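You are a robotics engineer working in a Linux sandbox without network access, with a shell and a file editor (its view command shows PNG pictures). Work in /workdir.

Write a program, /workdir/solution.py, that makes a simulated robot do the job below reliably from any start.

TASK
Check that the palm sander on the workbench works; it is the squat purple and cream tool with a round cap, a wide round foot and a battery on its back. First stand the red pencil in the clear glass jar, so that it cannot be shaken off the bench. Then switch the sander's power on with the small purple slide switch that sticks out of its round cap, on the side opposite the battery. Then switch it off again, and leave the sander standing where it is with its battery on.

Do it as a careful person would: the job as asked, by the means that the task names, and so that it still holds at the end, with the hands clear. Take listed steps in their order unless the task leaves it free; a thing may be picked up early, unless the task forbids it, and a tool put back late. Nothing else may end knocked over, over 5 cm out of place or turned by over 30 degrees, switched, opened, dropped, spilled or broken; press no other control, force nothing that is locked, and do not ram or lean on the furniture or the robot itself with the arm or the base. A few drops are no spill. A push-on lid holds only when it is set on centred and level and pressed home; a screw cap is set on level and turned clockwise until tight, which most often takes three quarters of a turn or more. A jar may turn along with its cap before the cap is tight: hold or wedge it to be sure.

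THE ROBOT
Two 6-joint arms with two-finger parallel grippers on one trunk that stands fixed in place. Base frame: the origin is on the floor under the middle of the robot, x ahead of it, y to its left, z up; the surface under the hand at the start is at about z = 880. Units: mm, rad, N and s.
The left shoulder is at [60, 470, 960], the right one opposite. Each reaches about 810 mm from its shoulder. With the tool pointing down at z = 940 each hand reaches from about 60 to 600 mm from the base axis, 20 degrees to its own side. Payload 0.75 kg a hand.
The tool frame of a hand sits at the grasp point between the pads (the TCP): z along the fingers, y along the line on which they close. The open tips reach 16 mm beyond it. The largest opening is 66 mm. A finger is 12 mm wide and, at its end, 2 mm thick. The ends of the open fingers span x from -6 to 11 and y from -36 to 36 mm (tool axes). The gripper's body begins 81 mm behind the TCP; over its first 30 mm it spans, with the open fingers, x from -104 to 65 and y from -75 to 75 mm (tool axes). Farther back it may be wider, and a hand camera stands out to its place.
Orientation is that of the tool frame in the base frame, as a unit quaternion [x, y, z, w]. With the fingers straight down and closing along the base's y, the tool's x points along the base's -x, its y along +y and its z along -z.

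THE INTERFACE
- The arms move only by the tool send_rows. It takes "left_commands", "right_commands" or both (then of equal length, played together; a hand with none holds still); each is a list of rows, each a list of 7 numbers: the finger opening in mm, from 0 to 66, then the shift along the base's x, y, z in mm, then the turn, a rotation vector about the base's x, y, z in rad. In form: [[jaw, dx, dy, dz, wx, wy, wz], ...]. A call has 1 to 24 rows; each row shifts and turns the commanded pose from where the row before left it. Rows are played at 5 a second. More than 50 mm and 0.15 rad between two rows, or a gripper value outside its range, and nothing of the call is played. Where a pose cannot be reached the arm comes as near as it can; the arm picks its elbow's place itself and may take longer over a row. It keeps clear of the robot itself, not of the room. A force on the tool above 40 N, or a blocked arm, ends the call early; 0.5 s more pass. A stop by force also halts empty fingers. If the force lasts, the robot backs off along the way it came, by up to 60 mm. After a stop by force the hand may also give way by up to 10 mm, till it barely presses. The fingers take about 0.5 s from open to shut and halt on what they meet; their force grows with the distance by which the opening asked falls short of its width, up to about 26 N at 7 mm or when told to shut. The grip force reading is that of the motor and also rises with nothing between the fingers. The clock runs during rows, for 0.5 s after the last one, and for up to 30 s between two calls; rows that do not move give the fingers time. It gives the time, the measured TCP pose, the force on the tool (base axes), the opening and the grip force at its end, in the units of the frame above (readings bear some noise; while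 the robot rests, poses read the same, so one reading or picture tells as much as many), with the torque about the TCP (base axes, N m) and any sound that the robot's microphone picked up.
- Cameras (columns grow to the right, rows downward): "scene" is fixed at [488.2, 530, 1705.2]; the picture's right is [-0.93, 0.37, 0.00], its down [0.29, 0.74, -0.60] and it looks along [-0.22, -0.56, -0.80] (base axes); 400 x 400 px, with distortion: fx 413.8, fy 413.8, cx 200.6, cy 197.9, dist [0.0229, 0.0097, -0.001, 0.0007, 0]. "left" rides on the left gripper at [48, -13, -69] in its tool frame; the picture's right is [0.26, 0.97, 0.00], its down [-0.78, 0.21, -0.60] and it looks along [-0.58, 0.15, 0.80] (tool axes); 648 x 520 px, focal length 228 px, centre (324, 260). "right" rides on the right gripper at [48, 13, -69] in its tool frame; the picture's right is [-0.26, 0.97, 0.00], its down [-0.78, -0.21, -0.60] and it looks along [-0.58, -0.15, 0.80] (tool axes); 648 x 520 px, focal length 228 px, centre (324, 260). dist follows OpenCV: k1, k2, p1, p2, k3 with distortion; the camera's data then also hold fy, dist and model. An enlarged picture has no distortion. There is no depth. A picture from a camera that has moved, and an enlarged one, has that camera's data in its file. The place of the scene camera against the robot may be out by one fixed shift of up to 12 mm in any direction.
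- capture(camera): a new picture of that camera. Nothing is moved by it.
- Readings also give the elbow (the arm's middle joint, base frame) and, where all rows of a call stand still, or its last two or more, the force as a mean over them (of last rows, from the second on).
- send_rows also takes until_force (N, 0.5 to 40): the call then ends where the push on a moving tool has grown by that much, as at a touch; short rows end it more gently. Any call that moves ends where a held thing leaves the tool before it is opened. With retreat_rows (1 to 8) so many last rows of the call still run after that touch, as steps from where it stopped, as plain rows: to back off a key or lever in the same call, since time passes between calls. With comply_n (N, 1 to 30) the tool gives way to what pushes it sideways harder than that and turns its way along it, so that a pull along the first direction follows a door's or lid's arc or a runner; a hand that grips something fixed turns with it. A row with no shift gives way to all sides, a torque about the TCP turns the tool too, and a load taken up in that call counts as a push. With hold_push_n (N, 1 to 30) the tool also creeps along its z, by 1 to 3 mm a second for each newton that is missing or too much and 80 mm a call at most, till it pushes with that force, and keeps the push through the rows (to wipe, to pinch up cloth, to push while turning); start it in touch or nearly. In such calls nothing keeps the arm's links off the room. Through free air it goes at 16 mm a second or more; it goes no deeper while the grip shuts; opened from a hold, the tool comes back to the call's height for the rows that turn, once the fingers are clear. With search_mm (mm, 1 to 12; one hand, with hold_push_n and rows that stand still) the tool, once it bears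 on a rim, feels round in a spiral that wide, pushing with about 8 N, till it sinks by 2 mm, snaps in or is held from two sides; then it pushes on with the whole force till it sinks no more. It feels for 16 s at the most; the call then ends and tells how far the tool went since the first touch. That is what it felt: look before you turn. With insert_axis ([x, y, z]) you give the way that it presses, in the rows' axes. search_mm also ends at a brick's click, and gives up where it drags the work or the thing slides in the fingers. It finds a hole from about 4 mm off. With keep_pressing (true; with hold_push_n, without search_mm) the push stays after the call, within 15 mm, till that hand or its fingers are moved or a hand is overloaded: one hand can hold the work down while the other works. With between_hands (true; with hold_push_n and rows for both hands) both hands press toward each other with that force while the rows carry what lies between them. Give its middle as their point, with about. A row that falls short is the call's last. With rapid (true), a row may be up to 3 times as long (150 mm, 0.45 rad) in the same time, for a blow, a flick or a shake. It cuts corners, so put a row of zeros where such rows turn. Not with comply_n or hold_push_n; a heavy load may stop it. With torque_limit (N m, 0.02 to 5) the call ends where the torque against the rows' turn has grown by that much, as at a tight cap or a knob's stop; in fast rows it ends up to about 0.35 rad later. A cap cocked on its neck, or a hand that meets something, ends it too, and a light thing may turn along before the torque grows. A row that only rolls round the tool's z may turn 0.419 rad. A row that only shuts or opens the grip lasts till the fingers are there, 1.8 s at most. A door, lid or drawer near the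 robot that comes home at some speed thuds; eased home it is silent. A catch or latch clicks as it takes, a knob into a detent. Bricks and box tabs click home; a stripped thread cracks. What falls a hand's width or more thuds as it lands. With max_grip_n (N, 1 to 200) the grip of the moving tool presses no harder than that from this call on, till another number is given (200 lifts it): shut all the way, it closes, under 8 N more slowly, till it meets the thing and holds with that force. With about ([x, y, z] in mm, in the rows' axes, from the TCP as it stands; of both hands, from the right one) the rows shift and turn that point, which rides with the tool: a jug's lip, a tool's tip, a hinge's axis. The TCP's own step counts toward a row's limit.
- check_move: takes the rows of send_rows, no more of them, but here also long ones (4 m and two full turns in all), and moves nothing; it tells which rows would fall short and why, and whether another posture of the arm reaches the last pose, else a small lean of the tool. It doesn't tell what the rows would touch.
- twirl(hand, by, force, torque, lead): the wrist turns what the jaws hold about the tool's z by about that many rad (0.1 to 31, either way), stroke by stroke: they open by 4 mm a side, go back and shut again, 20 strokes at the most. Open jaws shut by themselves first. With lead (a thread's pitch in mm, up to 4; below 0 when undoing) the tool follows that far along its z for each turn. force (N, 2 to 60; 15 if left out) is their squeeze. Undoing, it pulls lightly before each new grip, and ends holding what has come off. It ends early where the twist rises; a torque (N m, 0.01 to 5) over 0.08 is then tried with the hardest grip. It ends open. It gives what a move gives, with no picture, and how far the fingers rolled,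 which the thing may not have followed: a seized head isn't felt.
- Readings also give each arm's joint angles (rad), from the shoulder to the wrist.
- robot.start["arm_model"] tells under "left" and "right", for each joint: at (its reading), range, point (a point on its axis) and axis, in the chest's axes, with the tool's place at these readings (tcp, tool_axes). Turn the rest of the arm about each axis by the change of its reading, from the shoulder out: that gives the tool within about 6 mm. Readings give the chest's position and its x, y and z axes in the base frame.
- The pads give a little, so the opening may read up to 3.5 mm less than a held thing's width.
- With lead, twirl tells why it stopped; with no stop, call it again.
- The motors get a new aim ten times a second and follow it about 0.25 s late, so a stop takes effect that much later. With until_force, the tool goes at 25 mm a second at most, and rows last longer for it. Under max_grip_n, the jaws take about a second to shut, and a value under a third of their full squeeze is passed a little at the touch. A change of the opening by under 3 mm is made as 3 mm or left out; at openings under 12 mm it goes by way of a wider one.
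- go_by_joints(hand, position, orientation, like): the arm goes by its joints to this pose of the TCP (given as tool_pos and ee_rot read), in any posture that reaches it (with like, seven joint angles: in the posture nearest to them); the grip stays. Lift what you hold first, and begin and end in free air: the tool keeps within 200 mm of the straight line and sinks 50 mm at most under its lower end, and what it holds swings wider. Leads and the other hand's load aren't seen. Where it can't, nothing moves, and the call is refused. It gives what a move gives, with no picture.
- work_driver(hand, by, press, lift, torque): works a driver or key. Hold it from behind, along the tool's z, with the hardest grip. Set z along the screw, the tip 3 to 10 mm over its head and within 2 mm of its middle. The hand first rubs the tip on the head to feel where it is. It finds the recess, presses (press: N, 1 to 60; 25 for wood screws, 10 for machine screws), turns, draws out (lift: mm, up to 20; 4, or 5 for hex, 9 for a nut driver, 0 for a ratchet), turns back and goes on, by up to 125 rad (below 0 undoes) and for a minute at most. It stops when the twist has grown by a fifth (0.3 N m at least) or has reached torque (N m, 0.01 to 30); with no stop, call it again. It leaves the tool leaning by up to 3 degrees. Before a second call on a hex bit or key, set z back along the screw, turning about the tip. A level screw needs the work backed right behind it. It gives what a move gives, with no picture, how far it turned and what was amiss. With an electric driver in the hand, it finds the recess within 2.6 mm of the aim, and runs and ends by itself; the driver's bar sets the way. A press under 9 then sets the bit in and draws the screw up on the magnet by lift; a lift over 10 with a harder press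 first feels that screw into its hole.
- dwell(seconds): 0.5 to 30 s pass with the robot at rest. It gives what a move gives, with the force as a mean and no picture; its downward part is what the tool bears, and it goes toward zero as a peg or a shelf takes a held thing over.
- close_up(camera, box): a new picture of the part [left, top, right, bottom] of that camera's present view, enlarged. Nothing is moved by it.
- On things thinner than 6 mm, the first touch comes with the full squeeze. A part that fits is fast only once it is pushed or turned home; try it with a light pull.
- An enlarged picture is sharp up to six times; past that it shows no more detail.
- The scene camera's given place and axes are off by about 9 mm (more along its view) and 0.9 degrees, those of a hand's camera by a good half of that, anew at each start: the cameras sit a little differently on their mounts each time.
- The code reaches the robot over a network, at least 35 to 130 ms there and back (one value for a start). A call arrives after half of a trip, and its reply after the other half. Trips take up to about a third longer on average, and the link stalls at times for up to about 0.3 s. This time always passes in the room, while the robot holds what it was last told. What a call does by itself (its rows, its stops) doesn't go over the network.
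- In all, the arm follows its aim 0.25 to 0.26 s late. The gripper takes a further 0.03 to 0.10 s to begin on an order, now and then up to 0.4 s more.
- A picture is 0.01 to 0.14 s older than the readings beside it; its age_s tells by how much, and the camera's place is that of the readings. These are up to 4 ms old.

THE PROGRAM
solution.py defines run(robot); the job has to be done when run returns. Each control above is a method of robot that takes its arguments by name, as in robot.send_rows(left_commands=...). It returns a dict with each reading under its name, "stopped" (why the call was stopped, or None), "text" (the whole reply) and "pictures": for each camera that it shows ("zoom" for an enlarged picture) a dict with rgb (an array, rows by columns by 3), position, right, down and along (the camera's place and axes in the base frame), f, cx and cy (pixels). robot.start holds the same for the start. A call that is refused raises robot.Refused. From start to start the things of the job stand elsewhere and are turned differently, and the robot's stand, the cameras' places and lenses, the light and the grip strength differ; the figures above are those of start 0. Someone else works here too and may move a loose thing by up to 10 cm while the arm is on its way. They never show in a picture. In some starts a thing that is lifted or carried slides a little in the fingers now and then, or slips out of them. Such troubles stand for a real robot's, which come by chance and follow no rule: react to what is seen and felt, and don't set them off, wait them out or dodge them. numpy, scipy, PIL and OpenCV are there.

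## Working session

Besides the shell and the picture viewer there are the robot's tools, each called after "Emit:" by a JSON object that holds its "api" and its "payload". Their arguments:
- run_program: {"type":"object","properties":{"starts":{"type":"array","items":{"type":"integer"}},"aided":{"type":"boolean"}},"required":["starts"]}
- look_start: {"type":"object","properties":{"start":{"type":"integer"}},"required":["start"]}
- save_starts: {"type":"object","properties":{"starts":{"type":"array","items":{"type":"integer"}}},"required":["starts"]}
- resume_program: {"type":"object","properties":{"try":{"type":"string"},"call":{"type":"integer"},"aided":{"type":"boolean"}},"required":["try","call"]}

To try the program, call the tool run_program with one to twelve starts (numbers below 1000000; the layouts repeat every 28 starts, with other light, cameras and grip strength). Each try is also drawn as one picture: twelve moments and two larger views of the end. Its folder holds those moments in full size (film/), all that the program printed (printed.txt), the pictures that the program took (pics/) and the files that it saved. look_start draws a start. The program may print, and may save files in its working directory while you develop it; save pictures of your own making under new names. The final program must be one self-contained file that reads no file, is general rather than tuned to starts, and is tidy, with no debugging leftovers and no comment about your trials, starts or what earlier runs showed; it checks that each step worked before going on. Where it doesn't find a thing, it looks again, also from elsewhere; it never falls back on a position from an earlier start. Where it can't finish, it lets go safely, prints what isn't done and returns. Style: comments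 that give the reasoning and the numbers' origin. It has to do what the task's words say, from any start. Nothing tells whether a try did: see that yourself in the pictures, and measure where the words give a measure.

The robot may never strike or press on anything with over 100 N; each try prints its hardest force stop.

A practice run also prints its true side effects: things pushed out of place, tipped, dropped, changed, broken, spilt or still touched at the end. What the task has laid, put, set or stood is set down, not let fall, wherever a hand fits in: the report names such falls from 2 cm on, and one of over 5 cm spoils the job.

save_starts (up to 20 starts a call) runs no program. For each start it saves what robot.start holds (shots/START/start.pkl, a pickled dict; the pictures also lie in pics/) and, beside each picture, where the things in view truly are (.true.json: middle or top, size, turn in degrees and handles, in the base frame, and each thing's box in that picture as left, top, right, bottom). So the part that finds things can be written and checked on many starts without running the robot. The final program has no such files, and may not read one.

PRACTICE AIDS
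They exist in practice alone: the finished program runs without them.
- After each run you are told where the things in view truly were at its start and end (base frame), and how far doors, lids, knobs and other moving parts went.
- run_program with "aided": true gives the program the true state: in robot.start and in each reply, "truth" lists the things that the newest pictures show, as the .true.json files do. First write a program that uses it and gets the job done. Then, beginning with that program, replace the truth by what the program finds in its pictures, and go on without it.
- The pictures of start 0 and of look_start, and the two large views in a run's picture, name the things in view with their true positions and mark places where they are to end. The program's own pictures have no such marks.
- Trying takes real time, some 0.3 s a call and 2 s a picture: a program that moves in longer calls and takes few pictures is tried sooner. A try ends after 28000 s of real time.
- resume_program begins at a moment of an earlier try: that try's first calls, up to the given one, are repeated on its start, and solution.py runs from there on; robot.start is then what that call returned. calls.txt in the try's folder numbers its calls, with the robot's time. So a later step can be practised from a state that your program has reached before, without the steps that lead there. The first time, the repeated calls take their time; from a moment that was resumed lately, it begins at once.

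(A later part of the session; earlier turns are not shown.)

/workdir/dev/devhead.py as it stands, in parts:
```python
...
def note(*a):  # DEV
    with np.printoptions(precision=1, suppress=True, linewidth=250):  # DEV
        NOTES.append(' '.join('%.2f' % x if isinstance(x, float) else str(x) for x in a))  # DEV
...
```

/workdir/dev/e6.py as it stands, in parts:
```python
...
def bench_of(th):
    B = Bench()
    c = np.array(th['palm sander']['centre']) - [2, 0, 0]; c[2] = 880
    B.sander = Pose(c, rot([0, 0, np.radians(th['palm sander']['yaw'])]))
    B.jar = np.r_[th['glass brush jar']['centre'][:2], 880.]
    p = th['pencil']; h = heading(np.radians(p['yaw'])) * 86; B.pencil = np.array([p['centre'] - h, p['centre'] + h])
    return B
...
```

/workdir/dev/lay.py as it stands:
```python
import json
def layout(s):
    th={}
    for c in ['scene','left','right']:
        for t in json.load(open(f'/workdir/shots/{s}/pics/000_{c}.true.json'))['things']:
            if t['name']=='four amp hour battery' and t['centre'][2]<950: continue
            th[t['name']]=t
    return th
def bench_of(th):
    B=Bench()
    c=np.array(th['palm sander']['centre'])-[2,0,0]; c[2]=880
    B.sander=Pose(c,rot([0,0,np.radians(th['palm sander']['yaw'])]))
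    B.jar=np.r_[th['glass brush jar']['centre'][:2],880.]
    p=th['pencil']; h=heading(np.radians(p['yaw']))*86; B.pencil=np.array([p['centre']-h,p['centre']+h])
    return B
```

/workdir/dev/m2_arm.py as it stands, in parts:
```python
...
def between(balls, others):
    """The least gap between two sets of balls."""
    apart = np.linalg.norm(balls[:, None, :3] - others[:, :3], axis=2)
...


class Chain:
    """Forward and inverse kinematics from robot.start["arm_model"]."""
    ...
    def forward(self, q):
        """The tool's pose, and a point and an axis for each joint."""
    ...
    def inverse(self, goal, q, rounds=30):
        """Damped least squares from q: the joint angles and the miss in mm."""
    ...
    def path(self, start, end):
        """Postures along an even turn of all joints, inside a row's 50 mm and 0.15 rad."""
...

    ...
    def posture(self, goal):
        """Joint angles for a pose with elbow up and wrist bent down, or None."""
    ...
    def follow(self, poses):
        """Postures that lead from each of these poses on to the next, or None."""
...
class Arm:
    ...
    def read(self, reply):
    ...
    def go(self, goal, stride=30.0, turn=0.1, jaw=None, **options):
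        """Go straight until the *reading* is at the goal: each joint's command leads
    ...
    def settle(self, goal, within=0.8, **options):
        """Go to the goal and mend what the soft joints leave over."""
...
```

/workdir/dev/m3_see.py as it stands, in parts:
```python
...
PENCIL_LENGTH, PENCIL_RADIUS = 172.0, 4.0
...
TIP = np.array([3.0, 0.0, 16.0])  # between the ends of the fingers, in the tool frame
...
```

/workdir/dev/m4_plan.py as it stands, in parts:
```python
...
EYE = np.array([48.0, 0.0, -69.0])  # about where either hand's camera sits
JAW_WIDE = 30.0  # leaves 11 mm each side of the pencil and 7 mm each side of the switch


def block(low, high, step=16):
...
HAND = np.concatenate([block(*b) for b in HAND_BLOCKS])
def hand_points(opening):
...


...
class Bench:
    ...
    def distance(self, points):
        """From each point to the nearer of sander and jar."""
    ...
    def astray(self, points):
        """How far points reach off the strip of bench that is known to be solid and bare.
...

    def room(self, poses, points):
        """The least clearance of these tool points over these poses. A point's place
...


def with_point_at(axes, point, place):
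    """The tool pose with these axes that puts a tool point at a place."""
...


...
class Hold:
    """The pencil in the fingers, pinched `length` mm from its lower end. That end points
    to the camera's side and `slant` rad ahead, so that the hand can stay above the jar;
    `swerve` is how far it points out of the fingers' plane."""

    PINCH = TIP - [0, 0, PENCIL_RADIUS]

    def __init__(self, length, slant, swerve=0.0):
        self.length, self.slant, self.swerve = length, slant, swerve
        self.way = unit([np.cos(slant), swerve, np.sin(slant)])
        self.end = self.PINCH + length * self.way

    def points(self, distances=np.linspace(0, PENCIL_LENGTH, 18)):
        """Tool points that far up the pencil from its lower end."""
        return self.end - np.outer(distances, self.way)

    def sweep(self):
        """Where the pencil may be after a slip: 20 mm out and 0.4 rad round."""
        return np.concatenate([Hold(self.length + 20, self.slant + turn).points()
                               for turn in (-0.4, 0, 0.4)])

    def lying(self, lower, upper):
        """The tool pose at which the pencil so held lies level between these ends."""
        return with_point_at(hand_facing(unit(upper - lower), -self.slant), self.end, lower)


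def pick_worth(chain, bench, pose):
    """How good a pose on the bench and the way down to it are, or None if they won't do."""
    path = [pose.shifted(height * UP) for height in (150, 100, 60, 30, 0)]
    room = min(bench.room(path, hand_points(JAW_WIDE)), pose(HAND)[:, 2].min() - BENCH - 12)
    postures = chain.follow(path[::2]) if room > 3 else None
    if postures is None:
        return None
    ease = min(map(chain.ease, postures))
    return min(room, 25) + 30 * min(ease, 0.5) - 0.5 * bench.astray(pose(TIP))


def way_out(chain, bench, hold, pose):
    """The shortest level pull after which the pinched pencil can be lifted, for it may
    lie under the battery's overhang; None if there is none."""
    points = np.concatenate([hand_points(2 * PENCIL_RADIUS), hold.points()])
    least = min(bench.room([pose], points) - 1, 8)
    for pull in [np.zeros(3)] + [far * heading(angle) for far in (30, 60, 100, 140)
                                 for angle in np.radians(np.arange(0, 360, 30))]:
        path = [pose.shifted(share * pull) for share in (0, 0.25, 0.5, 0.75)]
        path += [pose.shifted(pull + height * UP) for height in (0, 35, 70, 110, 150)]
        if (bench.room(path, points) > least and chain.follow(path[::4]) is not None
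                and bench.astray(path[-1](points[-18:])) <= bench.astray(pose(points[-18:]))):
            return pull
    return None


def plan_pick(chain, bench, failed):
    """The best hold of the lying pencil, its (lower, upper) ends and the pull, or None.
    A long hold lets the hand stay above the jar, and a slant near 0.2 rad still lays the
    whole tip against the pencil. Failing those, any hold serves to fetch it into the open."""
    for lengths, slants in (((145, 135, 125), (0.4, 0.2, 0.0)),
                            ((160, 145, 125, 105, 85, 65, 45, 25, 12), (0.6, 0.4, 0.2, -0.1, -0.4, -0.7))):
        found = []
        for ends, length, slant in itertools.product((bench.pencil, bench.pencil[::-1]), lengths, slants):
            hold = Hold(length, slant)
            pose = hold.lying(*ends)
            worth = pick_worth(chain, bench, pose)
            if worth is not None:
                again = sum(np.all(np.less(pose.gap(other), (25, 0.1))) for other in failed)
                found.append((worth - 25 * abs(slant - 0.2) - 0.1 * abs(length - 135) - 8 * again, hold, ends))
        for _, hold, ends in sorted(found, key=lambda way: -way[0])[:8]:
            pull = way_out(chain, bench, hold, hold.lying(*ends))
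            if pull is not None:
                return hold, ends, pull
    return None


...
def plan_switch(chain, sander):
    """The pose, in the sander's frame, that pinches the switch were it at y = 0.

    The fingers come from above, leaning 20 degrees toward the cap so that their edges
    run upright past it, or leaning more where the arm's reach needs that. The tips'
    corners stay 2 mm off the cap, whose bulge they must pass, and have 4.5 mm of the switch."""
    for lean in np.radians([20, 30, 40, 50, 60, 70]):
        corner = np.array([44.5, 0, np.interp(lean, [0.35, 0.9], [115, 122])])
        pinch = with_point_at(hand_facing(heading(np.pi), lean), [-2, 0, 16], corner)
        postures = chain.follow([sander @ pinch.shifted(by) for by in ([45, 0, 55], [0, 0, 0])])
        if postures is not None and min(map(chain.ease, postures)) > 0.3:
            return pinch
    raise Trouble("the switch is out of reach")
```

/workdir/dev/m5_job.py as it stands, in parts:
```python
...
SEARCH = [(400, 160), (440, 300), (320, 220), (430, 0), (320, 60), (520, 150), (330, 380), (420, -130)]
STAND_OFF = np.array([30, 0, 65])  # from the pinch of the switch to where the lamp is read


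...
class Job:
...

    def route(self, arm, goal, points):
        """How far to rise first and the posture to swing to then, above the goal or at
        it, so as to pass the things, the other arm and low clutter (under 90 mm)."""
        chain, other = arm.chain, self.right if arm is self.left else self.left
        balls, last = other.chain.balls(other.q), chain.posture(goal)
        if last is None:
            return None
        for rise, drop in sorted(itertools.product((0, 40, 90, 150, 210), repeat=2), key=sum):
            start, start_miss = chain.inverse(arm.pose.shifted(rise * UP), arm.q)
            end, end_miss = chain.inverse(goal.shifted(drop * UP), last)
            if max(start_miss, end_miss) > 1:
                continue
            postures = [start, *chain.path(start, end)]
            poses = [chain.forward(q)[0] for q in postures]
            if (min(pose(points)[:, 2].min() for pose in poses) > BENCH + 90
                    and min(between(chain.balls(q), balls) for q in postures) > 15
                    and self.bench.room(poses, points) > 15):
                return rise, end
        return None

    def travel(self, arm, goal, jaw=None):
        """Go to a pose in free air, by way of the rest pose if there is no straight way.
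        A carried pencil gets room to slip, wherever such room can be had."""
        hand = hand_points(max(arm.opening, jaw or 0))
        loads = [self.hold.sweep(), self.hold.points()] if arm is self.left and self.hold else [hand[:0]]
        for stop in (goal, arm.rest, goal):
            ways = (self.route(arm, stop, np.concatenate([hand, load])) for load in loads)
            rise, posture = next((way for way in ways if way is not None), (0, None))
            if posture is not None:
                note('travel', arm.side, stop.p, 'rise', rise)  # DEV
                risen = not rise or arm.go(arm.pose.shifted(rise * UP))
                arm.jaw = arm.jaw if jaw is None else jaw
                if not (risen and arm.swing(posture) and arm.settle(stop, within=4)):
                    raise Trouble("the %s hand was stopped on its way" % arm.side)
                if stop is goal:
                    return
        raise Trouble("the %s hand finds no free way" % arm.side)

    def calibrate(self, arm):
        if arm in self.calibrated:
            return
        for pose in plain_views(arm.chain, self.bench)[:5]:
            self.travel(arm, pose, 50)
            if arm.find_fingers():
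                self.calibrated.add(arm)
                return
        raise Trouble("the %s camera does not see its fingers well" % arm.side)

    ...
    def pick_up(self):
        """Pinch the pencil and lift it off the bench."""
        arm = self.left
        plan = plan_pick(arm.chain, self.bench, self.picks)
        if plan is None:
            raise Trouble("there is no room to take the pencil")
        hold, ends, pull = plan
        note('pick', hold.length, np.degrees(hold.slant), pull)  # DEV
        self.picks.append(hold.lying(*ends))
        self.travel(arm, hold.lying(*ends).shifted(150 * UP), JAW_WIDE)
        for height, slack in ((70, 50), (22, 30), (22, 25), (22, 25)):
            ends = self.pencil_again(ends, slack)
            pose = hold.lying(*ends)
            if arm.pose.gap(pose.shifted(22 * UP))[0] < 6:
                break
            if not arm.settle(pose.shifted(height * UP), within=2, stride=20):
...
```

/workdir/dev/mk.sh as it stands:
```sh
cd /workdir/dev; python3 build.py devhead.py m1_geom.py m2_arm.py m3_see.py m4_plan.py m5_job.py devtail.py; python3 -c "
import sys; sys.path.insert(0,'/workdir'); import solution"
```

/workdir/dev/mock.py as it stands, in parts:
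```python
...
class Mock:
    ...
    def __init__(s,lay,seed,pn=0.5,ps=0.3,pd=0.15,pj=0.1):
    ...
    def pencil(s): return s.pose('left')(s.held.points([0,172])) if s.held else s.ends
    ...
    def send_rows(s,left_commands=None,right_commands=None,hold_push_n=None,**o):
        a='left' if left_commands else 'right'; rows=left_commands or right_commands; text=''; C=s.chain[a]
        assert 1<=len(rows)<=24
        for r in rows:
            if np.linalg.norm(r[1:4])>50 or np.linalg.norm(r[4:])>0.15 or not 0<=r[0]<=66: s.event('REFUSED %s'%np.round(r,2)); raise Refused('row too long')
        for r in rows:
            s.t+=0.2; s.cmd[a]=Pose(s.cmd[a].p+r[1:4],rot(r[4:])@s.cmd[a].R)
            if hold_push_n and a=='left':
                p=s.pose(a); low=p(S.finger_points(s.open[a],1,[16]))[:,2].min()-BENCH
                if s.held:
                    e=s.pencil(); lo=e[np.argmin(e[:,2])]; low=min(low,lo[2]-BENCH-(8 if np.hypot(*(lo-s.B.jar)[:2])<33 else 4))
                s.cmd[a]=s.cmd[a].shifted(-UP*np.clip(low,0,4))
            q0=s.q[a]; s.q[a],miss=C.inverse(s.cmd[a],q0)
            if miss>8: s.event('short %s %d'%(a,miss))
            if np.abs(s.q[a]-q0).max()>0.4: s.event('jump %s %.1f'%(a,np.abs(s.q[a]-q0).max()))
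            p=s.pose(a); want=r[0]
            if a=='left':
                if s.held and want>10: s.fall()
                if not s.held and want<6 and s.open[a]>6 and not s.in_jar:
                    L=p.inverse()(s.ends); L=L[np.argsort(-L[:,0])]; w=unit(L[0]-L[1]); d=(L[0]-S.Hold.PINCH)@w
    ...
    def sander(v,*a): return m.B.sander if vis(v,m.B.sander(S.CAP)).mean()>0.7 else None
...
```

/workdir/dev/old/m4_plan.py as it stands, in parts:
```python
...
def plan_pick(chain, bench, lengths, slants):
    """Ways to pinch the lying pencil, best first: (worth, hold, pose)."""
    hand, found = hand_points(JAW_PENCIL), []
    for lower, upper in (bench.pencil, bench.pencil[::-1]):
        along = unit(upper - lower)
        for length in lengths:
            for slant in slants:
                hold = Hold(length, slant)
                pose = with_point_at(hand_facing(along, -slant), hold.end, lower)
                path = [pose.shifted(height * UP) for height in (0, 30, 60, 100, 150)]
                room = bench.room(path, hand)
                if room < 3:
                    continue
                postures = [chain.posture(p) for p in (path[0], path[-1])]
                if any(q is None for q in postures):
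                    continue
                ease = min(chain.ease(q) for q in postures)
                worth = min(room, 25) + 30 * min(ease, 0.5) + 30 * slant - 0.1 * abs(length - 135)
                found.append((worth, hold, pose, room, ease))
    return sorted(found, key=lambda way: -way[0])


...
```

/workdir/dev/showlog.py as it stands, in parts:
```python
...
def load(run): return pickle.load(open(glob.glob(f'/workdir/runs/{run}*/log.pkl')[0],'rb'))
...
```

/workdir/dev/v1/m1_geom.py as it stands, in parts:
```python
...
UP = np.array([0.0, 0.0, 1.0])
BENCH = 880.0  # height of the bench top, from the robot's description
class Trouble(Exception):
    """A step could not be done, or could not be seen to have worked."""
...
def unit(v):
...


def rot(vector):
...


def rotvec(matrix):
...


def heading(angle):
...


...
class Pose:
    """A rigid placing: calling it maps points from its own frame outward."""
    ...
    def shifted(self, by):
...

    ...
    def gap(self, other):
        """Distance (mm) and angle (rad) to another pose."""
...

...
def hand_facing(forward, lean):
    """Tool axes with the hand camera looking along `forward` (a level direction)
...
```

```bash
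cd /workdir/dev && python3 - <<'E'
s=open('m4_plan.py').read()
s=s.replace('''    to the camera's side and `slant` rad ahead, so that the hand can stay above the jar;
    `swerve` is how far it points out of the fingers' plane."""''','''    to the camera's side and `slant` rad ahead, so that the hand can stay above the jar;
    `swerve` is how far it points out of the fingers' plane. Between things that stand
    close, the hand is tipped by `roll` about the lying pencil."""''')
s=s.replace('''    def __init__(self, length, slant, swerve=0.0):
        self.length, self.slant, self.swerve = length, slant, swerve
''','''    def __init__(self, length, slant, swerve=0.0, roll=0.0):
        self.length, self.slant, self.swerve, self.roll = length, slant, swerve, roll
''')
s=s.replace('''        return with_point_at(hand_facing(unit(upper - lower), -self.slant), self.end, lower)
''','''        along = unit(upper - lower)
        return with_point_at(rot(self.roll * along) @ hand_facing(along, -self.slant), self.end, lower)
''')
s=s.replace('''    return min(room, 25) + 30 * min(ease, 0.5) - 0.5 * bench.astray(pose(TIP))
''','''    return np.interp(room, [0, 10, 25], [0, 10, 16]) + 30 * min(ease, 0.5) - 0.5 * bench.astray(pose(TIP))
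''')
s=s.replace('''    least = min(bench.room([pose], points) - 1, 8)
    for pull in [np.zeros(3)] + [far * heading(angle) for far in (30, 60, 100, 140)
''','''    least = min(bench.room([pose], points) - 1, 3)
    for pull in [np.zeros(3)] + [far * heading(angle) for far in (15, 30, 60, 100, 140)
''')
old=s[s.index("    for lengths, slants in (((145"):s.index("        for _, hold, ends in sorted(found")]
new='''    for choices in (((155, 145, 135, 125), (0.4, 0.2, 0.0), (0, -0.2, 0.2)),
                    (np.arange(160, 10, -21), (0.6, 0.4, 0.2, -0.1, -0.4, -0.7), (0, -0.3, 0.3))):
        found = []
        for ends, length, slant, roll in itertools.product((bench.pencil, bench.pencil[::-1]), *choices):
            hold = Hold(length, slant, roll=roll)
            pose = hold.lying(*ends)
            worth = pick_worth(chain, bench, pose)
            if worth is not None:
                again = sum(np.all(np.less(pose.gap(other), (25, 0.1))) for other in failed)
                flaws = 25 * abs(slant - 0.2) + 35 * abs(roll) + 0.1 * abs(length - 135) + 8 * again
                found.append((worth - flaws, hold, ends))
'''
s=s.replace(old,new)
open('m4_plan.py','w').write(s)
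s=open('m5_job.py').read()
s=s.replace("note('pick', hold.length, np.degrees(hold.slant), pull)","note('pick', hold.length, np.degrees(hold.slant), hold.roll, pull)")
open('m5_job.py','w').write(s)
E
sh mk.sh; cat > t_11.py <<'E'
from mock import *
np.set_printoptions(precision=0,suppress=True,linewidth=200)
for l in range(28):
    B=bench_of(layout(l)); C=S.Chain(pickle.load(open(f'/workdir/shots/{l}/start.pkl','rb')),'right'); B.jar_filled=True
    pinch=S.plan_switch(C,B.sander); p=B.sander@pinch.shifted(S.STAND_OFF); h=S.hand_points(66)
    L=S.Chain(pickle.load(open(f'/workdir/shots/{l}/start.pkl','rb')),'left'); hold,ends,pull=S.plan_pick(L,B.__class__() if 0 else bench_of(layout(l)),[]); pp=hold.lying(*ends)
    print(l,B.sander.p[:2],round(np.degrees(rotvec(B.sander.R))[2]),'lean',round(np.degrees(np.arccos(-pinch.R[2,2]))),'low',round(p(h)[:,2].min()-880),'room',round(B.room([p],h)),C.posture(p) is not None,[C.posture(p.shifted(z*UP)) is not None for z in (40,90)],'| pick',hold.length,hold.slant,hold.roll,pull,round(bench_of(layout(l)).room([pp],S.hand_points(30))))
E
python3 t_11.py
```

```text
0 [450. -30.] -90 lean 20 low 177 room 51 True [True, False] | pick 155 0.2 0 [0. 0. 0.] 23
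1 [450. -80.] -90 lean 20 low 177 room 51 True [True, False] | pick 135 0.2 0 [0. 0. 0.] 47
2 [400. -80.] -90 lean 20 low 177 room 51 True [True, True] | pick 135 0.2 0 [0. 0. 0.] 103
3 [ 400. -130.] -90 lean 20 low 177 room 51 True [True, True] | pick 135 0.2 0 [0. 0. 0.] 22
4 [450. -80.] -90 lean 20 low 177 room 51 True [True, False] | pick 155 0.2 0 [0. 0. 0.] 15
5 [450. -30.] -90 lean 20 low 177 room 51 True [True, False] | pick 135 0.2 0 [0. 0. 0.] 40
6 [400. -30.] -90 lean 20 low 177 room 51 True [True, True] | pick 135 0.2 0 [0. 0. 0.] 31
7 [400. -30.] -90 lean 20 low 177 room 51 True [True, True] | pick 135 0.2 0 [0. 0. 0.] 54
8 [ 450. -130.] -90 lean 20 low 177 room 51 True [True, True] | pick 135 0.2 0 [0. 0. 0.] 13
9 [400. -80.] -90 lean 20 low 177 room 51 True [True, True] | pick 135 0.2 0 [0. 0. 0.] 71
10 [450. -30.] -90 lean 20 low 177 room 51 True [True, False] | pick 135 0.2 0 [0. 0. 0.] 136
11 [550. -30.] -90 lean 40 low 178 room 54 False [False, False] | pick 125 0.2 0 [0. 0. 0.] 30
12 [400. -80.] -90 lean 20 low 177 room 51 True [True, True] | pick 135 0.2 0 [0. 0. 0.] 136
13 [ 450. -130.] -90 lean 20 low 177 room 51 True [True, True] | pick 135 0.0 0 [0. 0. 0.] 54
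14 [400. -80.] -90 lean 20 low 177 room 51 True [True, True] | pick 135 0.2 0 [0. 0. 0.] 41
15 [400. -80.] -90 lean 20 low 177 room 51 True [True, True] | pick 135 0.2 0 [0. 0. 0.] 36
16 [500. -80.] -90 lean 20 low 177 room 51 True [False, False] | pick 135 0.2 0 [0. 0. 0.] 55
17 [400. -80.] -90 lean 20 low 177 room 51 True [True, True] | pick 135 0.2 0 [0. 0. 0.] 77
18 [ 450. -130.] -90 lean 20 low 177 room 51 True [True, True] | pick 135 0.2 0 [0. 0. 0.] 24
19 [450.  70.] -90 lean 30 low 177 room 52 True [False, False] | pick 125 0.2 -0.2 [0. 0. 0.] 3
20 [400. -30.] -90 lean 20 low 177 room 51 True [True, True] | pick 125 0.2 0 [0. 0. 0.] 67
21 [450.  70.] -90 lean 30 low 177 room 52 True [False, False] | pick 125 0.2 0 [0. 0. 0.] 40
22 [450. -80.] -90 lean 20 low 177 room 51 True [True, False] | pick 135 0.2 0 [0. 0. 0.] 59
23 [400. -80.] -90 lean 20 low 177 room 51 True [True, True] | pick 125 0.2 0 [ 0. 15.  0.] 19
24 [450. -80.] -90 lean 20 low 177 room 51 True [True, False] | pick 135 0.2 0 [0. 0. 0.] 72
25 [400. -80.] -90 lean 20 low 177 room 51 True [True, True] | pick 125 0.0 0 [0. 0. 0.] 19
26 [400. -30.] -90 lean 20 low 177 room 51 True [True, True] | pick 135 0.2 0 [0. 0. 0.] 24
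27 [450. -80.] -90 lean 20 low 177 room 51 True [True, False] | pick 135 0.2 0 [0. 0. 0.] 26
```

```bash
cd /workdir/dev && cat > t_pick.py <<'E'
from mock import *
import itertools
np.set_printoptions(precision=0,suppress=True,linewidth=200)
for l in (19,):
    B=bench_of(layout(l)); C=S.Chain(pickle.load(open(f'/workdir/shots/{l}/start.pkl','rb')),'left')
    print('layout',l,B.sander.p,B.jar,B.pencil.ravel(),'pencil clear',B.distance(np.linspace(*B.pencil,20)).min())
    for roll in (-0.4,-0.2,0,0.2):
      ends=B.pencil
      for length in (160,155,145,135,125,105,85):
        row=[]
        for slant in (0.6,0.4,0.3,0.2,0.1,0,-0.2):
            h=S.Hold(length,slant,roll=roll); pose=h.lying(*ends); path=[pose.shifted(z*UP) for z in (150,100,60,30,0)]
            hp=S.hand_points(30); room=B.room(path,hp); f=C.follow(path[::2])
            d=np.min([B.distance(p(hp))-0.06*np.linalg.norm(hp-S.TIP,axis=1) for p in path],0); w=hp[d.argmin()]
            row.append('%4d/%s%-14s'%(room,'%.2f'%min(map(C.ease,f)) if f else 'xxxx',str(tuple(w.astype(int).tolist())).replace(' ','')))
        print(roll,length,' '.join(row))
E
python3 t_pick.py
```

```text
layout 19 [450.  70. 880.] [481. 363. 880.] [372. 148. 884. 512. 250. 884.] pencil clear 32.6345951487399
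-0.4 160  -39/0.45(10,75,-100)    -40/0.64(-4,75,-100)    -42/0.73(-19,75,-100)   -34/0.72(-19,75,-100)   -23/0.61(-19,75,-100)   -12/0.51(-19,75,-100)    -6/0.35(-79,26,-98)  
-0.4 155  -40/0.46(10,75,-100)    -38/0.65(-19,75,-100)   -39/0.74(-19,75,-100)   -29/0.71(-19,75,-100)   -18/0.61(-19,75,-100)    -7/0.51(-19,75,-100)    -7/0.34(-79,26,-98)  
-0.4 145  -37/0.49(-4,75,-100)    -38/0.67(-19,75,-100)   -29/0.76(-19,75,-100)   -19/0.69(-19,75,-100)    -8/0.59(-19,75,-100)    -6/0.49(-67,26,-110)    -6/0.34(-91,26,-98)  
-0.4 135  -34/0.51(-19,75,-100)   -28/0.69(-19,75,-100)   -19/0.78(-19,75,-100)    -9/0.68(-19,75,-100)    -6/0.57(-67,26,-122)    -6/0.48(-79,26,-110)    -6/0.33(-91,26,-98)  
-0.4 125  -32/0.54(-19,75,-100)   -19/0.71(-19,75,-100)    -9/0.77(-19,75,-100)    -5/0.66(-55,26,-122)    -7/0.56(-79,26,-122)    -7/0.47(-91,26,-110)    -9/0.33(25,-75,-74)  
-0.4 105  -15/0.58(-22,38,-155)   -14/0.75(-38,38,-140)    -6/0.73(-67,26,-135)    -7/0.63(-91,26,-135)    -8/0.53(-91,26,-122)    -9/0.44(25,-75,-74)    -21/0.32(25,-75,-74)  
-0.4 85  -17/0.62(-38,38,-155)    -4/0.78(-38,38,-140)    -5/0.69(-79,26,-135)   -10/0.60(25,-75,-74)    -15/0.50(25,-75,-74)    -21/0.42(25,-75,-74)    -25/0.31(25,-75,-74)  
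-0.2 160  -26/0.23(10,75,-100)    -27/0.40(-4,75,-100)    -28/0.49(-19,75,-100)   -23/0.57(-19,75,-100)   -18/0.65(-19,75,-100)    -9/0.73(-19,75,-100)     3/0.63(25,-75,-100) 
-0.2 155  -27/0.25(10,75,-100)    -26/0.42(-19,75,-100)   -27/0.50(-19,75,-100)   -22/0.58(-19,75,-100)   -14/0.66(-19,75,-100)    -4/0.73(-19,75,-100)    -1/0.62(25,-75,-100) 
-0.2 145  -25/0.29(-4,75,-100)    -26/0.44(-19,75,-100)   -22/0.52(-19,75,-100)   -14/0.60(-19,75,-100)    -5/0.67(-19,75,-100)     4/0.74(-19,75,-100)    -9/0.62(25,-75,-100) 
-0.2 135  -23/0.32(-19,75,-100)   -21/0.47(-19,75,-100)   -14/0.54(-19,75,-100)    -6/0.62(-19,75,-100)     3/0.69(-19,75,-100)     0/0.73(25,-75,-100)   -17/0.62(25,-75,-100) 
-0.2 125  -22/0.34(-19,75,-100)   -13/0.49(-19,75,-100)    -5/0.56(-19,75,-100)     3/0.63(-19,75,-100)     1/0.70(25,-75,-100)    -8/0.72(25,-75,-100)   -25/0.61(25,-75,-100) 
-0.2 105  -10/0.39(-19,75,-100)     3/0.53(-19,75,-100)     0/0.60(25,-75,-74)     -6/0.66(25,-75,-100)   -15/0.73(25,-75,-100)   -23/0.70(25,-75,-100)   -37/0.61(25,-75,-87)  
-0.2 85    2/0.44(-38,38,-155)    -8/0.57(25,-75,-74)    -15/0.63(25,-75,-74)    -22/0.69(25,-75,-87)    -30/0.75(25,-75,-87)    -36/0.69(25,-75,-87)    -40/0.61(10,-75,-87)  
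0 160   -9/xxxx(10,75,-100)     -9/xxxx(-4,75,-100)     -9/0.17(-19,75,-100)    -6/0.27(-19,75,-100)    -2/0.35(-19,75,-87)      3/0.43(-19,75,-87)     -7/0.58(38,-38,-140) 
0 155   -9/xxxx(10,75,-100)     -9/xxxx(-19,75,-100)    -9/0.19(-19,75,-100)    -6/0.28(-19,75,-100)     0/0.36(-19,75,-87)      3/0.44(66,-25,-90)     -9/0.59(38,-38,-140) 
0 145   -9/xxxx(-4,75,-100)     -9/0.15(-19,75,-100)    -6/0.23(-19,75,-100)    -1/0.31(-19,75,-100)     3/0.38(66,-25,-64)     -2/0.46(66,-25,-90)    -13/0.59(66,-25,-90)  
0 135   -9/xxxx(-19,75,-100)    -6/0.19(-19,75,-100)    -1/0.26(-19,75,-100)     2/0.33(66,-25,-64)     -2/0.40(66,-25,-64)     -8/0.47(66,-25,-90)    -19/0.60(66,-25,-90)  
0 125   -8/xxxx(-19,75,-100)    -1/0.22(-19,75,-100)     2/0.29(66,-25,-64)     -3/0.35(66,-25,-64)     -7/0.42(66,-25,-64)    -13/0.48(66,-25,-90)    -20/0.60(25,-60,-100) 
0 105    0/0.17(-19,75,-100)    -4/0.27(66,-25,-64)     -9/0.33(66,-25,-64)    -14/0.39(66,-25,-64)    -19/0.45(66,-25,-64)    -19/0.50(25,-60,-100)   -36/0.61(25,-60,-100) 
0 85   -4/0.22(66,-25,-64)    -15/0.32(66,-25,-64)    -19/0.37(66,-25,-77)    -19/0.42(25,-60,-74)    -26/0.47(25,-60,-74)    -35/0.52(25,-60,-100)   -35/0.61(10,-60,-74)  
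0.2 160    6/xxxx(-19,75,-74)      7/xxxx(-19,75,-74)      8/xxxx(-19,75,-74)      4/xxxx(66,-25,-64)     -4/xxxx(66,-25,-90)     -9/xxxx(66,-25,-90)    -18/0.27(66,-25,-90)  
0.2 155    5/xxxx(-19,75,-74)      7/xxxx(-19,75,-74)      7/xxxx(66,-25,-64)      0/xxxx(66,-25,-77)     -6/xxxx(66,-25,-90)    -12/xxxx(66,-25,-90)    -21/0.28(66,-25,-90)  
0.2 145    4/xxxx(-19,75,-74)      6/xxxx(66,-25,-64)      0/xxxx(66,-25,-64)     -7/xxxx(66,-25,-90)    -12/xxxx(66,-25,-90)    -18/xxxx(66,-25,-90)    -26/0.29(66,-25,-90)  
0.2 135    6/xxxx(-19,75,-74)     -1/xxxx(66,-25,-64)     -6/xxxx(66,-25,-90)    -13/xxxx(66,-25,-90)    -18/xxxx(66,-25,-90)    -23/0.13(66,-25,-90)    -32/0.30(66,-25,-90)  
0.2 125    5/xxxx(66,-25,-64)     -7/xxxx(66,-25,-64)    -12/xxxx(66,-25,-90)    -18/xxxx(66,-25,-90)    -24/xxxx(66,-25,-90)    -29/0.15(66,-25,-90)    -31/0.31(54,-25,-90)  
0.2 105   -8/xxxx(66,-25,-64)    -18/xxxx(66,-25,-64)    -24/xxxx(66,-25,-90)    -30/xxxx(66,-25,-90)    -35/0.12(66,-25,-90)    -34/0.19(54,-25,-90)    -34/0.32(25,-30,-100) 
0.2 85  -19/xxxx(66,-25,-64)    -30/xxxx(66,-25,-64)    -36/xxxx(66,-25,-90)    -34/xxxx(54,-25,-90)    -33/0.16(42,-25,-90)    -34/0.22(25,-30,-100)   -38/0.33(10,-30,-100) 
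```

```bash
cd /workdir/dev && python3 - <<'E'
s=open('m4_plan.py').read()
old=s[s.index("def pick_worth"):s.index("def way_out")]
new='''def pick_worth(chain, bench, pose, least=3):
    """How good a pose on the bench and the way down to it are; None if they are out of
    reach or have less room than `least`."""
    path = [pose.shifted(height * UP) for height in (150, 100, 60, 30, 0)]
    room = min(bench.room(path, hand_points(JAW_WIDE)), pose(HAND)[:, 2].min() - BENCH - 12)
    postures = chain.follow(path[::2]) if room > least else None
    if postures is None:
        return None
    ease = min(map(chain.ease, postures))
    return (np.interp(room, [-6, 3, 10, 25], [-25, 3, 10, 16]) + 30 * min(ease, 0.5)
            - 0.5 * bench.astray(pose(TIP)))


'''
s=s.replace(old,new)
old=s[s.index("def plan_pick"):s.index("        found = []\n        for ends, length, slant, roll")]
new='''def plan_pick(chain, bench, failed):
    """The best hold of the lying pencil, its (lower, upper) ends and the pull, or None.
    A long hold lets the hand stay above the jar, and a slant near 0.2 rad still lays the
    whole tip against the pencil. Failing those, any hold serves to fetch it into the open;
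    and only then is the allowance for the hand's doubtful place cut into."""
    for_jar = ((155, 145, 135, 125), (0.4, 0.2, 0.0), (0, -0.2, 0.2))  # lengths, slants, rolls
    for_fetching = (np.arange(160, 10, -21), (0.6, 0.4, 0.2, -0.1, -0.4, -0.7), (0, -0.3, 0.3))
    for least, choices in itertools.product((3, -6), (for_jar, for_fetching)):
'''
s=s.replace(old,new)
s=s.replace("            worth = pick_worth(chain, bench, pose)\n","            worth = pick_worth(chain, bench, pose, least)\n")
s=s.replace("postures = chain.follow([sander @ pinch.shifted(by) for by in ([45, 0, 55], [0, 0, 0])])","postures = chain.follow([sander @ pinch.shifted(STAND_OFF), sander @ pinch])")
s=s.replace("JAW_WIDE = 30.0  # leaves 11 mm each side of the pencil and 7 mm each side of the switch\n","JAW_WIDE = 30.0  # leaves 11 mm each side of the pencil and 7 mm each side of the switch\nSTAND_OFF = np.array([30, 0, 65])  # from the pinch of the switch to where the lamp is read\n")
open('m4_plan.py','w').write(s)
s=open('m5_job.py').read()
s=s.replace("STAND_OFF = np.array([30, 0, 65])  # from the pinch of the switch to where the lamp is read\n","")
open('m5_job.py','w').write(s)
E
sh mk.sh; export OMP_NUM_THREADS=1 OPENBLAS_NUM_THREADS=1; (python3 mock.py calm 0 > c0.txt 2>&1 &  python3 mock.py calm 1 > c1.txt 2>&1; wait); cat c0.txt c1.txt | cut -c1-200 | head -70
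```

```text
ok  0 0 t 183 cpu 2 [] []
ok  2 0 t 220 cpu 3 [] []
ok  4 0 t 220 cpu 2 [] []
ok  6 0 t 223 cpu 2 [] []
ok  8 0 t 213 cpu 2 [] []
ok  10 0 t 183 cpu 2 [] []
ok  12 0 t 213 cpu 2 [] []
ok  14 0 t 213 cpu 2 [] []
ok  16 0 t 171 cpu 2 [] []
ok  18 0 t 221 cpu 2 [] []
ok  20 0 t 216 cpu 2 [] []
ok  22 0 t 215 cpu 2 [] []
ok  24 0 t 219 cpu 2 [] []
ok  26 0 t 216 cpu 2 [] []
ok  1 0 t 225 cpu 2 [] []
ok  3 0 t 221 cpu 2 [] []
ok  5 0 t 170 cpu 2 [] []
ok  7 0 t 221 cpu 2 [] []
ok  9 0 t 214 cpu 2 [] []
ok  11 0 t 187 cpu 1 [] []
ok  13 0 t 214 cpu 2 [] []
ok  15 0 t 210 cpu 2 [] []
ok  17 0 t 211 cpu 2 [] []
ok  19 0 t 229 cpu 2 [] []
ok  21 0 t 226 cpu 2 [] []
ok  23 0 t 215 cpu 2 ['HIT pencil-sander'] []
ok  25 0 t 221 cpu 2 [] []
ok  27 0 t 217 cpu 2 [] []
```

```bash
cd /workdir/dev && export OMP_NUM_THREADS=1 OPENBLAS_NUM_THREADS=1; (python3 mock.py mc 28 84 > c0.txt 2>&1 &  python3 mock.py mc 84 140 > c1.txt 2>&1; wait); cat c0.txt c1.txt | grep -c '^ok'; cat c0.txt c1.txt | grep -E 'FAIL|HIT|short|jump|REFUSED|Error|line |fell' | cut -c1-330 | head -70
```

```text
111
ok  2 30 t 301 cpu 5 ['nudge', 'slip-out', 'drop 173', 'slip-out', 'fell into jar 145'] ['the pencil is no longer where it lay', 'the pencil is not in the fingers', 'the pencil is not in the fingers']
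ok  3 31 t 312 cpu 5 ['nudge', 'HIT pencil-sander'] ['the pencil is no longer where it lay', 'the pencil cannot be brought to the jar ']
ok  6 34 t 232 cpu 4 ['jar nudge', 'HIT pencil-jar', 'slip 0.85', 'HIT pencil-jar'] ['the jar does not stay in its place']
ok  7 35 t 291 cpu 2 ['nudge', 'slip -0.30', 'HIT pencil-jar'] ['the pencil is no longer where it lay']
ok  8 36 t 259 cpu 2 ['nudge', 'slip 0.40', 'HIT left hand 0'] ['the pencil is no longer where it lay']
ok  12 40 t 207 cpu 2 ['slip-out', 'fell into jar 48'] ['the pencil is not in the fingers']
ok  19 47 t 308 cpu 2 ['slip-out', 'drop 200', 'HIT pencil-sander'] ['the pencil is not in the fingers']
ok  23 51 t 240 cpu 2 ['nudge', 'HIT bench left -4'] ['the pencil is no longer where it lay']
ok  24 52 t 204 cpu 2 ['slip-out', 'fell into jar 155'] ['the pencil is not in the fingers']
ok  25 53 t 232 cpu 3 ['jar nudge', 'HIT left hand -11'] ['the jar does not stay in its place']
ok  27 83 t 333 cpu 4 ['nudge', 'HIT bench left -5', 'slip 0.40'] ['the pencil is no longer where it lay', 'the pencil cannot be brought to the jar ']
ok  1 85 t 251 cpu 3 ['nudge', 'jar nudge', 'slip-out', 'fell into jar 135'] ['the pencil is no longer where it lay', 'the jar does not stay in its place', 'the pencil is not in the fingers']
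ok  11 95 t 220 cpu 1 ['slip 0.40', 'HIT pencil-jar'] []
ok  13 97 t 231 cpu 2 ['nudge', 'HIT bench left -4'] ['the pencil is no longer where it lay']
ok  14 98 t 337 cpu 4 ['slip 0.40', 'slip-out', 'drop 178', 'HIT pencil-jar', 'slip 0.40'] ['the pencil is not in the fingers']
ok  16 100 t 212 cpu 2 ['slip 0.40', 'HIT pencil-jar'] []
FAIL 23 107 t 112 cpu 14 ['nudge'] ['the pencil is no longer where it lay', 'the left hand finds no free way', 'the left hand finds no free way', 'the left hand finds no free way', 'the left hand finds no free way', 'the left hand finds no free way', 'the left hand finds no free way']
ok  27 111 t 267 cpu 2 ['nudge', 'HIT bench left -4'] ['the pencil is no longer where it lay']
ok  11 123 t 216 cpu 2 ['nudge', 'HIT bench left -6', 'slip 0.20'] ['the pencil is no longer where it lay']
ok  16 128 t 219 cpu 2 ['nudge', 'HIT bench left -6'] ['the pencil is no longer where it lay']
ok  19 131 t 212 cpu 1 ['slip-out', 'fell into jar 140'] ['the pencil is not in the fingers']
ok  23 135 t 240 cpu 2 ['nudge', 'HIT bench left -4'] ['the pencil is no longer where it lay']
```

```bash
cd /workdir/dev && export OMP_NUM_THREADS=1 OPENBLAS_NUM_THREADS=1; for a in "23 107" "23 0" "3 31" "19 47" "8 36"; do echo "== $a"; python3 mock.py one $a | cut -c1-150 | grep -E '^(travel|##|pick|TROU|survey|stage|pressed)' | uniq | head -24 | awk '{print} /HIT/{n++} n&&++k>2{exit}'; done
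```

```text
== 23 107
travel right [ 279.7 -422.9 1180. ] rise 0
travel left [ 292.7  160.  1207.3] rise 0
survey [400. -80. 880.] [388. 242. 880.] [391.  72. 884.] {'pencil': (134, array([ True,  True]))}
travel left [ 305.   420.  1022.8] rise 0
pick 125 11.46 0 [ 0. 15.  0.]
travel left [ 413.8  110.  1045.2] rise 0
## nudge
TROUBLE the pencil is no longer where it lay
travel right [ 279.7 -422.9 1180. ] rise 0
travel left [ 292.7  160.  1207.3] rise 90
survey [400. -80. 880.] [388. 242. 880.] [459.5 112.7 884. ] {'pencil': (134, array([ True,  True]))}
pick 135 11.46 0 [0. 0. 0.]
travel left [ 487.5  159.2 1045.2] rise 0
pressed [ 1.5 -0.   1.3]
travel right [ 279.7 -422.9 1180. ] rise 0
TROUBLE the left hand finds no free way
travel right [ 279.7 -422.9 1180. ] rise 0
TROUBLE the left hand finds no free way
travel right [ 279.7 -422.9 1180. ] rise 0
TROUBLE the left hand finds no free way
travel right [ 279.7 -422.9 1180. ] rise 0
TROUBLE the left hand finds no free way
travel right [ 279.7 -422.9 1180. ] rise 0
TROUBLE the left hand finds no free way
== 23 0
travel right [ 279.7 -422.9 1180. ] rise 0
travel left [ 292.7  160.  1207.3] rise 0
survey [400. -80. 880.] [388. 242. 880.] [391.  72. 884.] {'pencil': (134, array([ True,  True]))}
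travel left [ 305.   420.  1022.8] rise 0
pick 125 11.46 0 [ 0. 15.  0.]
travel left [ 413.8  110.  1045.2] rise 0
pressed [-0.5 -0.5  0.9]
## HIT pencil-sander
travel right [ 279.7 -422.9 1180. ] rise 0
travel left [ 388.   253.2 1163.3] rise 150
== 3 31
travel right [ 279.9 -422.9 1180. ] rise 0
travel left [ 292.7  160.  1207.3] rise 0
survey [ 400. -130.  880.] [422. 123. 880.] [284.  39. 884.] {'pencil': (112, array([False,  True]))}
travel left [ 305.   300.  1022.8] rise 0
pick 135 11.46 0 [0. 0. 0.]
travel left [ 282.1   93.3 1045.2] rise 0
## nudge
TROUBLE the pencil is no longer where it lay
travel right [ 279.9 -422.9 1180. ] rise 0
travel left [ 292.7  160.  1207.3] rise 40
survey [ 400. -130.  880.] [422. 123. 880.] [367.8  62.9 884. ] {'pencil': (134, array([ True,  True]))}
pick 55 11.46 -0.30 [-13.    7.5   0. ]
travel left [ 365.4   37.1 1044.7] rise 0
pressed [-0.7 -0.5  5.6]
## HIT pencil-sander
travel right [ 279.9 -422.9 1180. ] rise 0
TROUBLE the pencil cannot be brought to the jar as it is held
== 19 47
travel right [ 280.1 -422.9 1180. ] rise 0
travel left [ 292.7  160.  1207.3] rise 0
survey [450.  70. 880.] None [442. 199. 884.] {'pencil': (134, array([ True,  True]))}
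travel left [ 332.7  300.  1207.3] rise 0
survey [450.  70. 880.] [481. 363. 880.] [442. 199. 884.] {}
travel left [ 315.   500.  1022.8] rise 0
pick 125 11.46 -0.20 [0. 0. 0.]
travel left [ 476.6  226.8 1044.9] rise 0
pressed [-0.4 -0.6  4.1]
travel right [ 280.1 -422.9 1180. ] rise 0
travel left [ 478.1  373.8 1163.3] rise 150
## slip-out
## drop 200
TROUBLE the pencil is not in the fingers
travel left [ 280.1  423.1 1180. ] rise 0
travel right [ 426.4   53.6 1183. ] rise 0
travel right [ 417.     0.1 1208.6] rise 0
travel right [ 462.5   83.8 1141.3] rise 0
travel right [ 392.1  118.7 1157.4] rise 0
travel right [ 157.2   91.3 1234.2] rise 0
travel right [ 198.7  126.2 1208.6] rise 0
travel right [ 280.1 -422.9 1180. ] rise 0
travel left [ 292.7  160.  1207.3] rise 0
survey [450.  70. 880.] None [423.2 172.8 884. ] {'pencil': (134, array([ True,  True]))}
== 8 36
travel right [ 280.  -423.1 1180. ] rise 0
travel left [ 292.7  160.  1207.3] rise 0
survey [ 450. -130.  880.] [456. 141. 880.] [317.  53. 884.] {'pencil': (134, array([ True,  True]))}
travel left [ 355.   340.  1022.8] rise 0
pick 135 11.46 0 [0. 0. 0.]
travel left [ 320.8  107.2 1045.2] rise 0
## nudge
TROUBLE the pencil is no longer where it lay
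travel right [ 280.  -423.1 1180. ] rise 0
travel left [ 292.7  160.  1207.3] rise 40
survey [ 450. -130.  880.] [456. 141. 880.] [397.4  40.4 884. ] {'pencil': (134, array([ True,  True]))}
pick 97 11.46 -0.30 [0. 0. 0.]
travel left [ 395.3   56.9 1044.7] rise 0
pressed [-0.6 -0.5  5.6]
travel right [ 280.  -423.1 1180. ] rise 0
travel left [ 458.9  151.8 1135.3] rise 150
## slip 0.40
travel right [ 478.8  -48.4 1164.7] rise 0
travel right [ 270.2   97.6 1164.7] rise 0
stage 0 [-11.8 -39.6 147.1] [-0.1 -0.4 -0.9]
travel right [ 478.8  -48.4 1164.7] rise 0
stage 0 [ -0.9  -0.4 156.5] [ 0. -0. -1.]
travel right [ 270.2   97.6 1164.7] rise 0
stage 1 [ 0.5 -0.4 83.7] [ 0. -0. -1.]
```

```bash
cd /workdir/dev && python3 - <<'E'
s=open('m4_plan.py').read()
old=s[s.index("def way_out"):s.index("def plan_pick")]
new='''def way_out(chain, bench, hold, pose):
    """The shortest level pull after which the pinched pencil can be lifted, for it may
    lie under the battery's overhang; None if there is none. What is close to begin with
    must only come no closer."""
    hand, pencil = hand_points(2 * PENCIL_RADIUS), hold.points()
    pulls = [far * heading(angle) for far in (15, 30, 45, 70, 100, 140)
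             for angle in np.radians(np.arange(0, 360, 30))]
    hand_room, pencil_room = (bench.room([pose], points) - 1 for points in (hand, pencil))
    for margin, pull in itertools.product((12, 4), [np.zeros(3)] + pulls):
        path = [pose.shifted(share * pull) for share in (0, 0.25, 0.5, 0.75)]
        path += [pose.shifted(pull + height * UP) for height in (0, 35, 70, 110, 150)]
        if (bench.room(path, pencil) > min(pencil_room, margin) and bench.room(path, hand) > min(hand_room, 3)
                and bench.astray(path[-1](pencil)) <= bench.astray(pose(pencil)) + 1
                and chain.follow(path[::4]) is not None):
            return pull
    return None


'''
s=s.replace(old,new)
open('m4_plan.py','w').write(s)
s=open('m5_job.py').read()
old=s[s.index("    def route("):s.index("    def calibrate")]
new='''    def route(self, arm, goal, points):
        """How far to rise first and the postures to swing through then, to the goal or
        above it, so as to pass the things, the other arm and low clutter (under 90 mm).
        Where the reach allows no straight rise, raising the whole arm gains more height."""
        chain, other = arm.chain, self.right if arm is self.left else self.left
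        balls, last = other.chain.balls(other.q), chain.posture(goal)

        def free(start, end, height=90, room=15):
            postures = [start, *chain.path(start, end)]
            poses = [chain.forward(q)[0] for q in postures]
            return (min(pose(points)[:, 2].min() for pose in poses) > BENCH + height
                    and min(between(chain.balls(q), balls) for q in postures) > 15
                    and self.bench.room(poses, points) > room)

        def raisable(q, lift):
            room = min(15, self.bench.room([chain.forward(q)[0]], points) - 1)
            return chain.ease(q + lift) > 0.1 and free(q, q + lift, 20, room)

        heights = sorted(itertools.product((0, 40, 90, 150, 210), repeat=2), key=sum)
        for angle, (rise, drop) in itertools.product((0, 0.2, 0.4), heights if last is not None else []):
            start, start_miss = chain.inverse(arm.pose.shifted(rise * UP), arm.q)
            end, end_miss = chain.inverse(goal.shifted(drop * UP), last)
            lift = np.array([0, -angle, 0, 0, 0, 0])
            if max(start_miss, end_miss) < 1 and free(start + lift, end + lift):
                if not angle:
                    return rise, [end]
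                if raisable(start, lift) and raisable(end, lift):
                    return rise, [start + lift, end + lift, end]
        return None

    def travel(self, arm, goal, jaw=None):
        """Go to a pose in free air, by way of the rest pose if there is no straight way.
        A carried pencil gets room to slip, wherever such room can be had."""
        hand = hand_points(max(arm.opening, jaw or 0))
        loads = [self.hold.sweep(), self.hold.points()] if arm is self.left and self.hold else [hand[:0]]
        for stop in (goal, arm.rest, goal):
            ways = (self.route(arm, stop, np.concatenate([hand, load])) for load in loads)
            rise, postures = next((way for way in ways if way is not None), (0, None))
            if postures is not None:
                note('travel', arm.side, stop.p, 'rise', rise, len(postures))  # DEV
                risen = not rise or arm.go(arm.pose.shifted(rise * UP))
                arm.jaw = arm.jaw if jaw is None else jaw
                if not (risen and all(map(arm.swing, postures)) and arm.settle(stop, within=4)):
                    raise Trouble("the %s hand was stopped on its way" % arm.side)
                if stop is goal:
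                    return
        raise Trouble("the %s hand finds no free way" % arm.side)

'''
s=s.replace(old,new)
open('m5_job.py','w').write(s)
E
sed -i "s/low=p(S.finger_points(s.open\[a\],1,\[16\]))\[:,2\].min()-BENCH/low=p(S.hand_points(s.open[a]))[:,2].min()-BENCH/; s/-UP\*np.clip(low,0,4)/-UP*np.clip(low,-2,4)/" mock.py
sh mk.sh; export OMP_NUM_THREADS=1 OPENBLAS_NUM_THREADS=1; python3 - <<'E'
from mock import *
C=S.Chain(pickle.load(open('/workdir/shots/0/start.pkl','rb')),'left'); print(C.low,C.high)
q=C.posture(Pose([480,160,950],S.hand_facing(heading(0),0))); print(q,C.forward(q+[0,-0.2,0,0,0,0])[0].p)
E
(python3 mock.py mc 100 200 > c0.txt 2>&1 &  python3 mock.py mc 200 300 > c1.txt 2>&1; wait); cat c0.txt c1.txt | grep -c '^ok'; cat c0.txt c1.txt | grep -E 'FAIL|HIT|short|jump|REFUSED|Error|line ' | cut -c1-330 | head -70
```

```text
[-3.05433 -1.81514  0.03491 -3.05433 -1.8326  -3.05433] [3.05433 1.22173 3.10669 3.05433 2.19911 3.05433]
[6.35867753e-01 6.20016252e-01 1.01641838e+00 5.11857365e-04
 1.50577983e+00 6.34952931e-01] [ 473.21013309  165.01160892 1053.90553691]
199
ok  16 100 t 212 cpu 2 ['slip 0.40', 'HIT pencil-jar'] []
ok  4 144 t 269 cpu 3 ['nudge', 'slip 0.85', 'HIT pencil-bench'] ['the pencil is no longer where it lay', 'the pencil has slipped far in the finger']
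ok  9 149 t 250 cpu 4 ['nudge', 'jar nudge', 'HIT left hand -12'] ['the pencil is no longer where it lay', 'the jar does not stay in its place']
ok  13 153 t 265 cpu 3 ['slip -0.30', 'HIT pencil-jar'] []
ok  22 162 t 266 cpu 3 ['nudge', 'jar nudge', 'HIT left hand -19', 'HIT pencil-jar', 'HIT left hand -11', 'HIT pencil-jar', 'HIT left hand -6', 'HIT pencil-jar'] ['the pencil is no longer where it lay', 'the jar does not stay in its place']
ok  16 184 t 183 cpu 3 ['jar nudge', 'HIT left hand -15'] ['the jar does not stay in its place']
ok  20 188 t 233 cpu 3 ['jar nudge', 'HIT pencil-jar'] ['the jar does not stay in its place']
ok  23 191 t 245 cpu 3 ['HIT pencil-sander', 'slip 0.85'] []
ok  27 195 t 255 cpu 4 ['nudge', 'jar nudge', 'HIT pencil-jar'] ['the pencil is no longer where it lay', 'the jar does not stay in its place']
ok  3 199 t 256 cpu 3 ['slip -0.30', 'HIT pencil-jar'] []
ok  12 208 t 239 cpu 4 ['slip 0.85', 'HIT pencil-bench'] ['the pencil has slipped far in the finger']
ok  19 215 t 256 cpu 2 ['nudge', 'HIT pencil-sander'] ['the pencil is no longer where it lay']
ok  5 229 t 204 cpu 2 ['slip 0.40', 'HIT pencil-jar'] []
ok  6 230 t 235 cpu 4 ['jar nudge', 'HIT pencil-jar'] ['the jar does not stay in its place']
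ok  18 242 t 224 cpu 4 ['jar nudge', 'HIT left hand -6', 'HIT pencil-jar', 'HIT left hand -6', 'HIT pencil-jar', 'HIT left hand -6', 'HIT pencil-jar', 'HIT left hand -6', 'HIT pencil-jar', 'HIT left hand -6', 'HIT pencil-jar', 'HIT left hand -6', 'HIT pencil-jar', 'HIT left hand -6', 'HIT pencil-jar', 'HIT left hand -6', 'HIT pe
ok  20 244 t 248 cpu 3 ['nudge', 'jar nudge', 'HIT pencil-jar'] ['the pencil is no longer where it lay', 'the jar does not stay in its place']
ok  23 247 t 215 cpu 2 ['HIT pencil-sander'] []
ok  15 267 t 249 cpu 3 ['nudge', 'HIT pencil-jar'] ['the pencil is no longer where it lay']
ok  23 275 t 215 cpu 2 ['HIT pencil-sander'] []
ok  3 283 t 322 cpu 5 ['nudge', 'HIT pencil-sander'] ['the pencil is no longer where it lay', 'the pencil cannot be brought to the jar ']
ok  8 288 t 258 cpu 2 ['nudge', 'jump left 0.4'] ['the pencil is no longer where it lay']
FAIL 11 291 t 286 cpu 5 ['nudge'] ['the pencil is no longer where it lay', 'the pencil is no longer where it lay', 'the pencil is no longer where it lay', 'the pencil is no longer where it lay', 'the pencil is no longer where it lay', 'the pencil is no longer where it lay', 'the pencil is no longer where it lay']
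```

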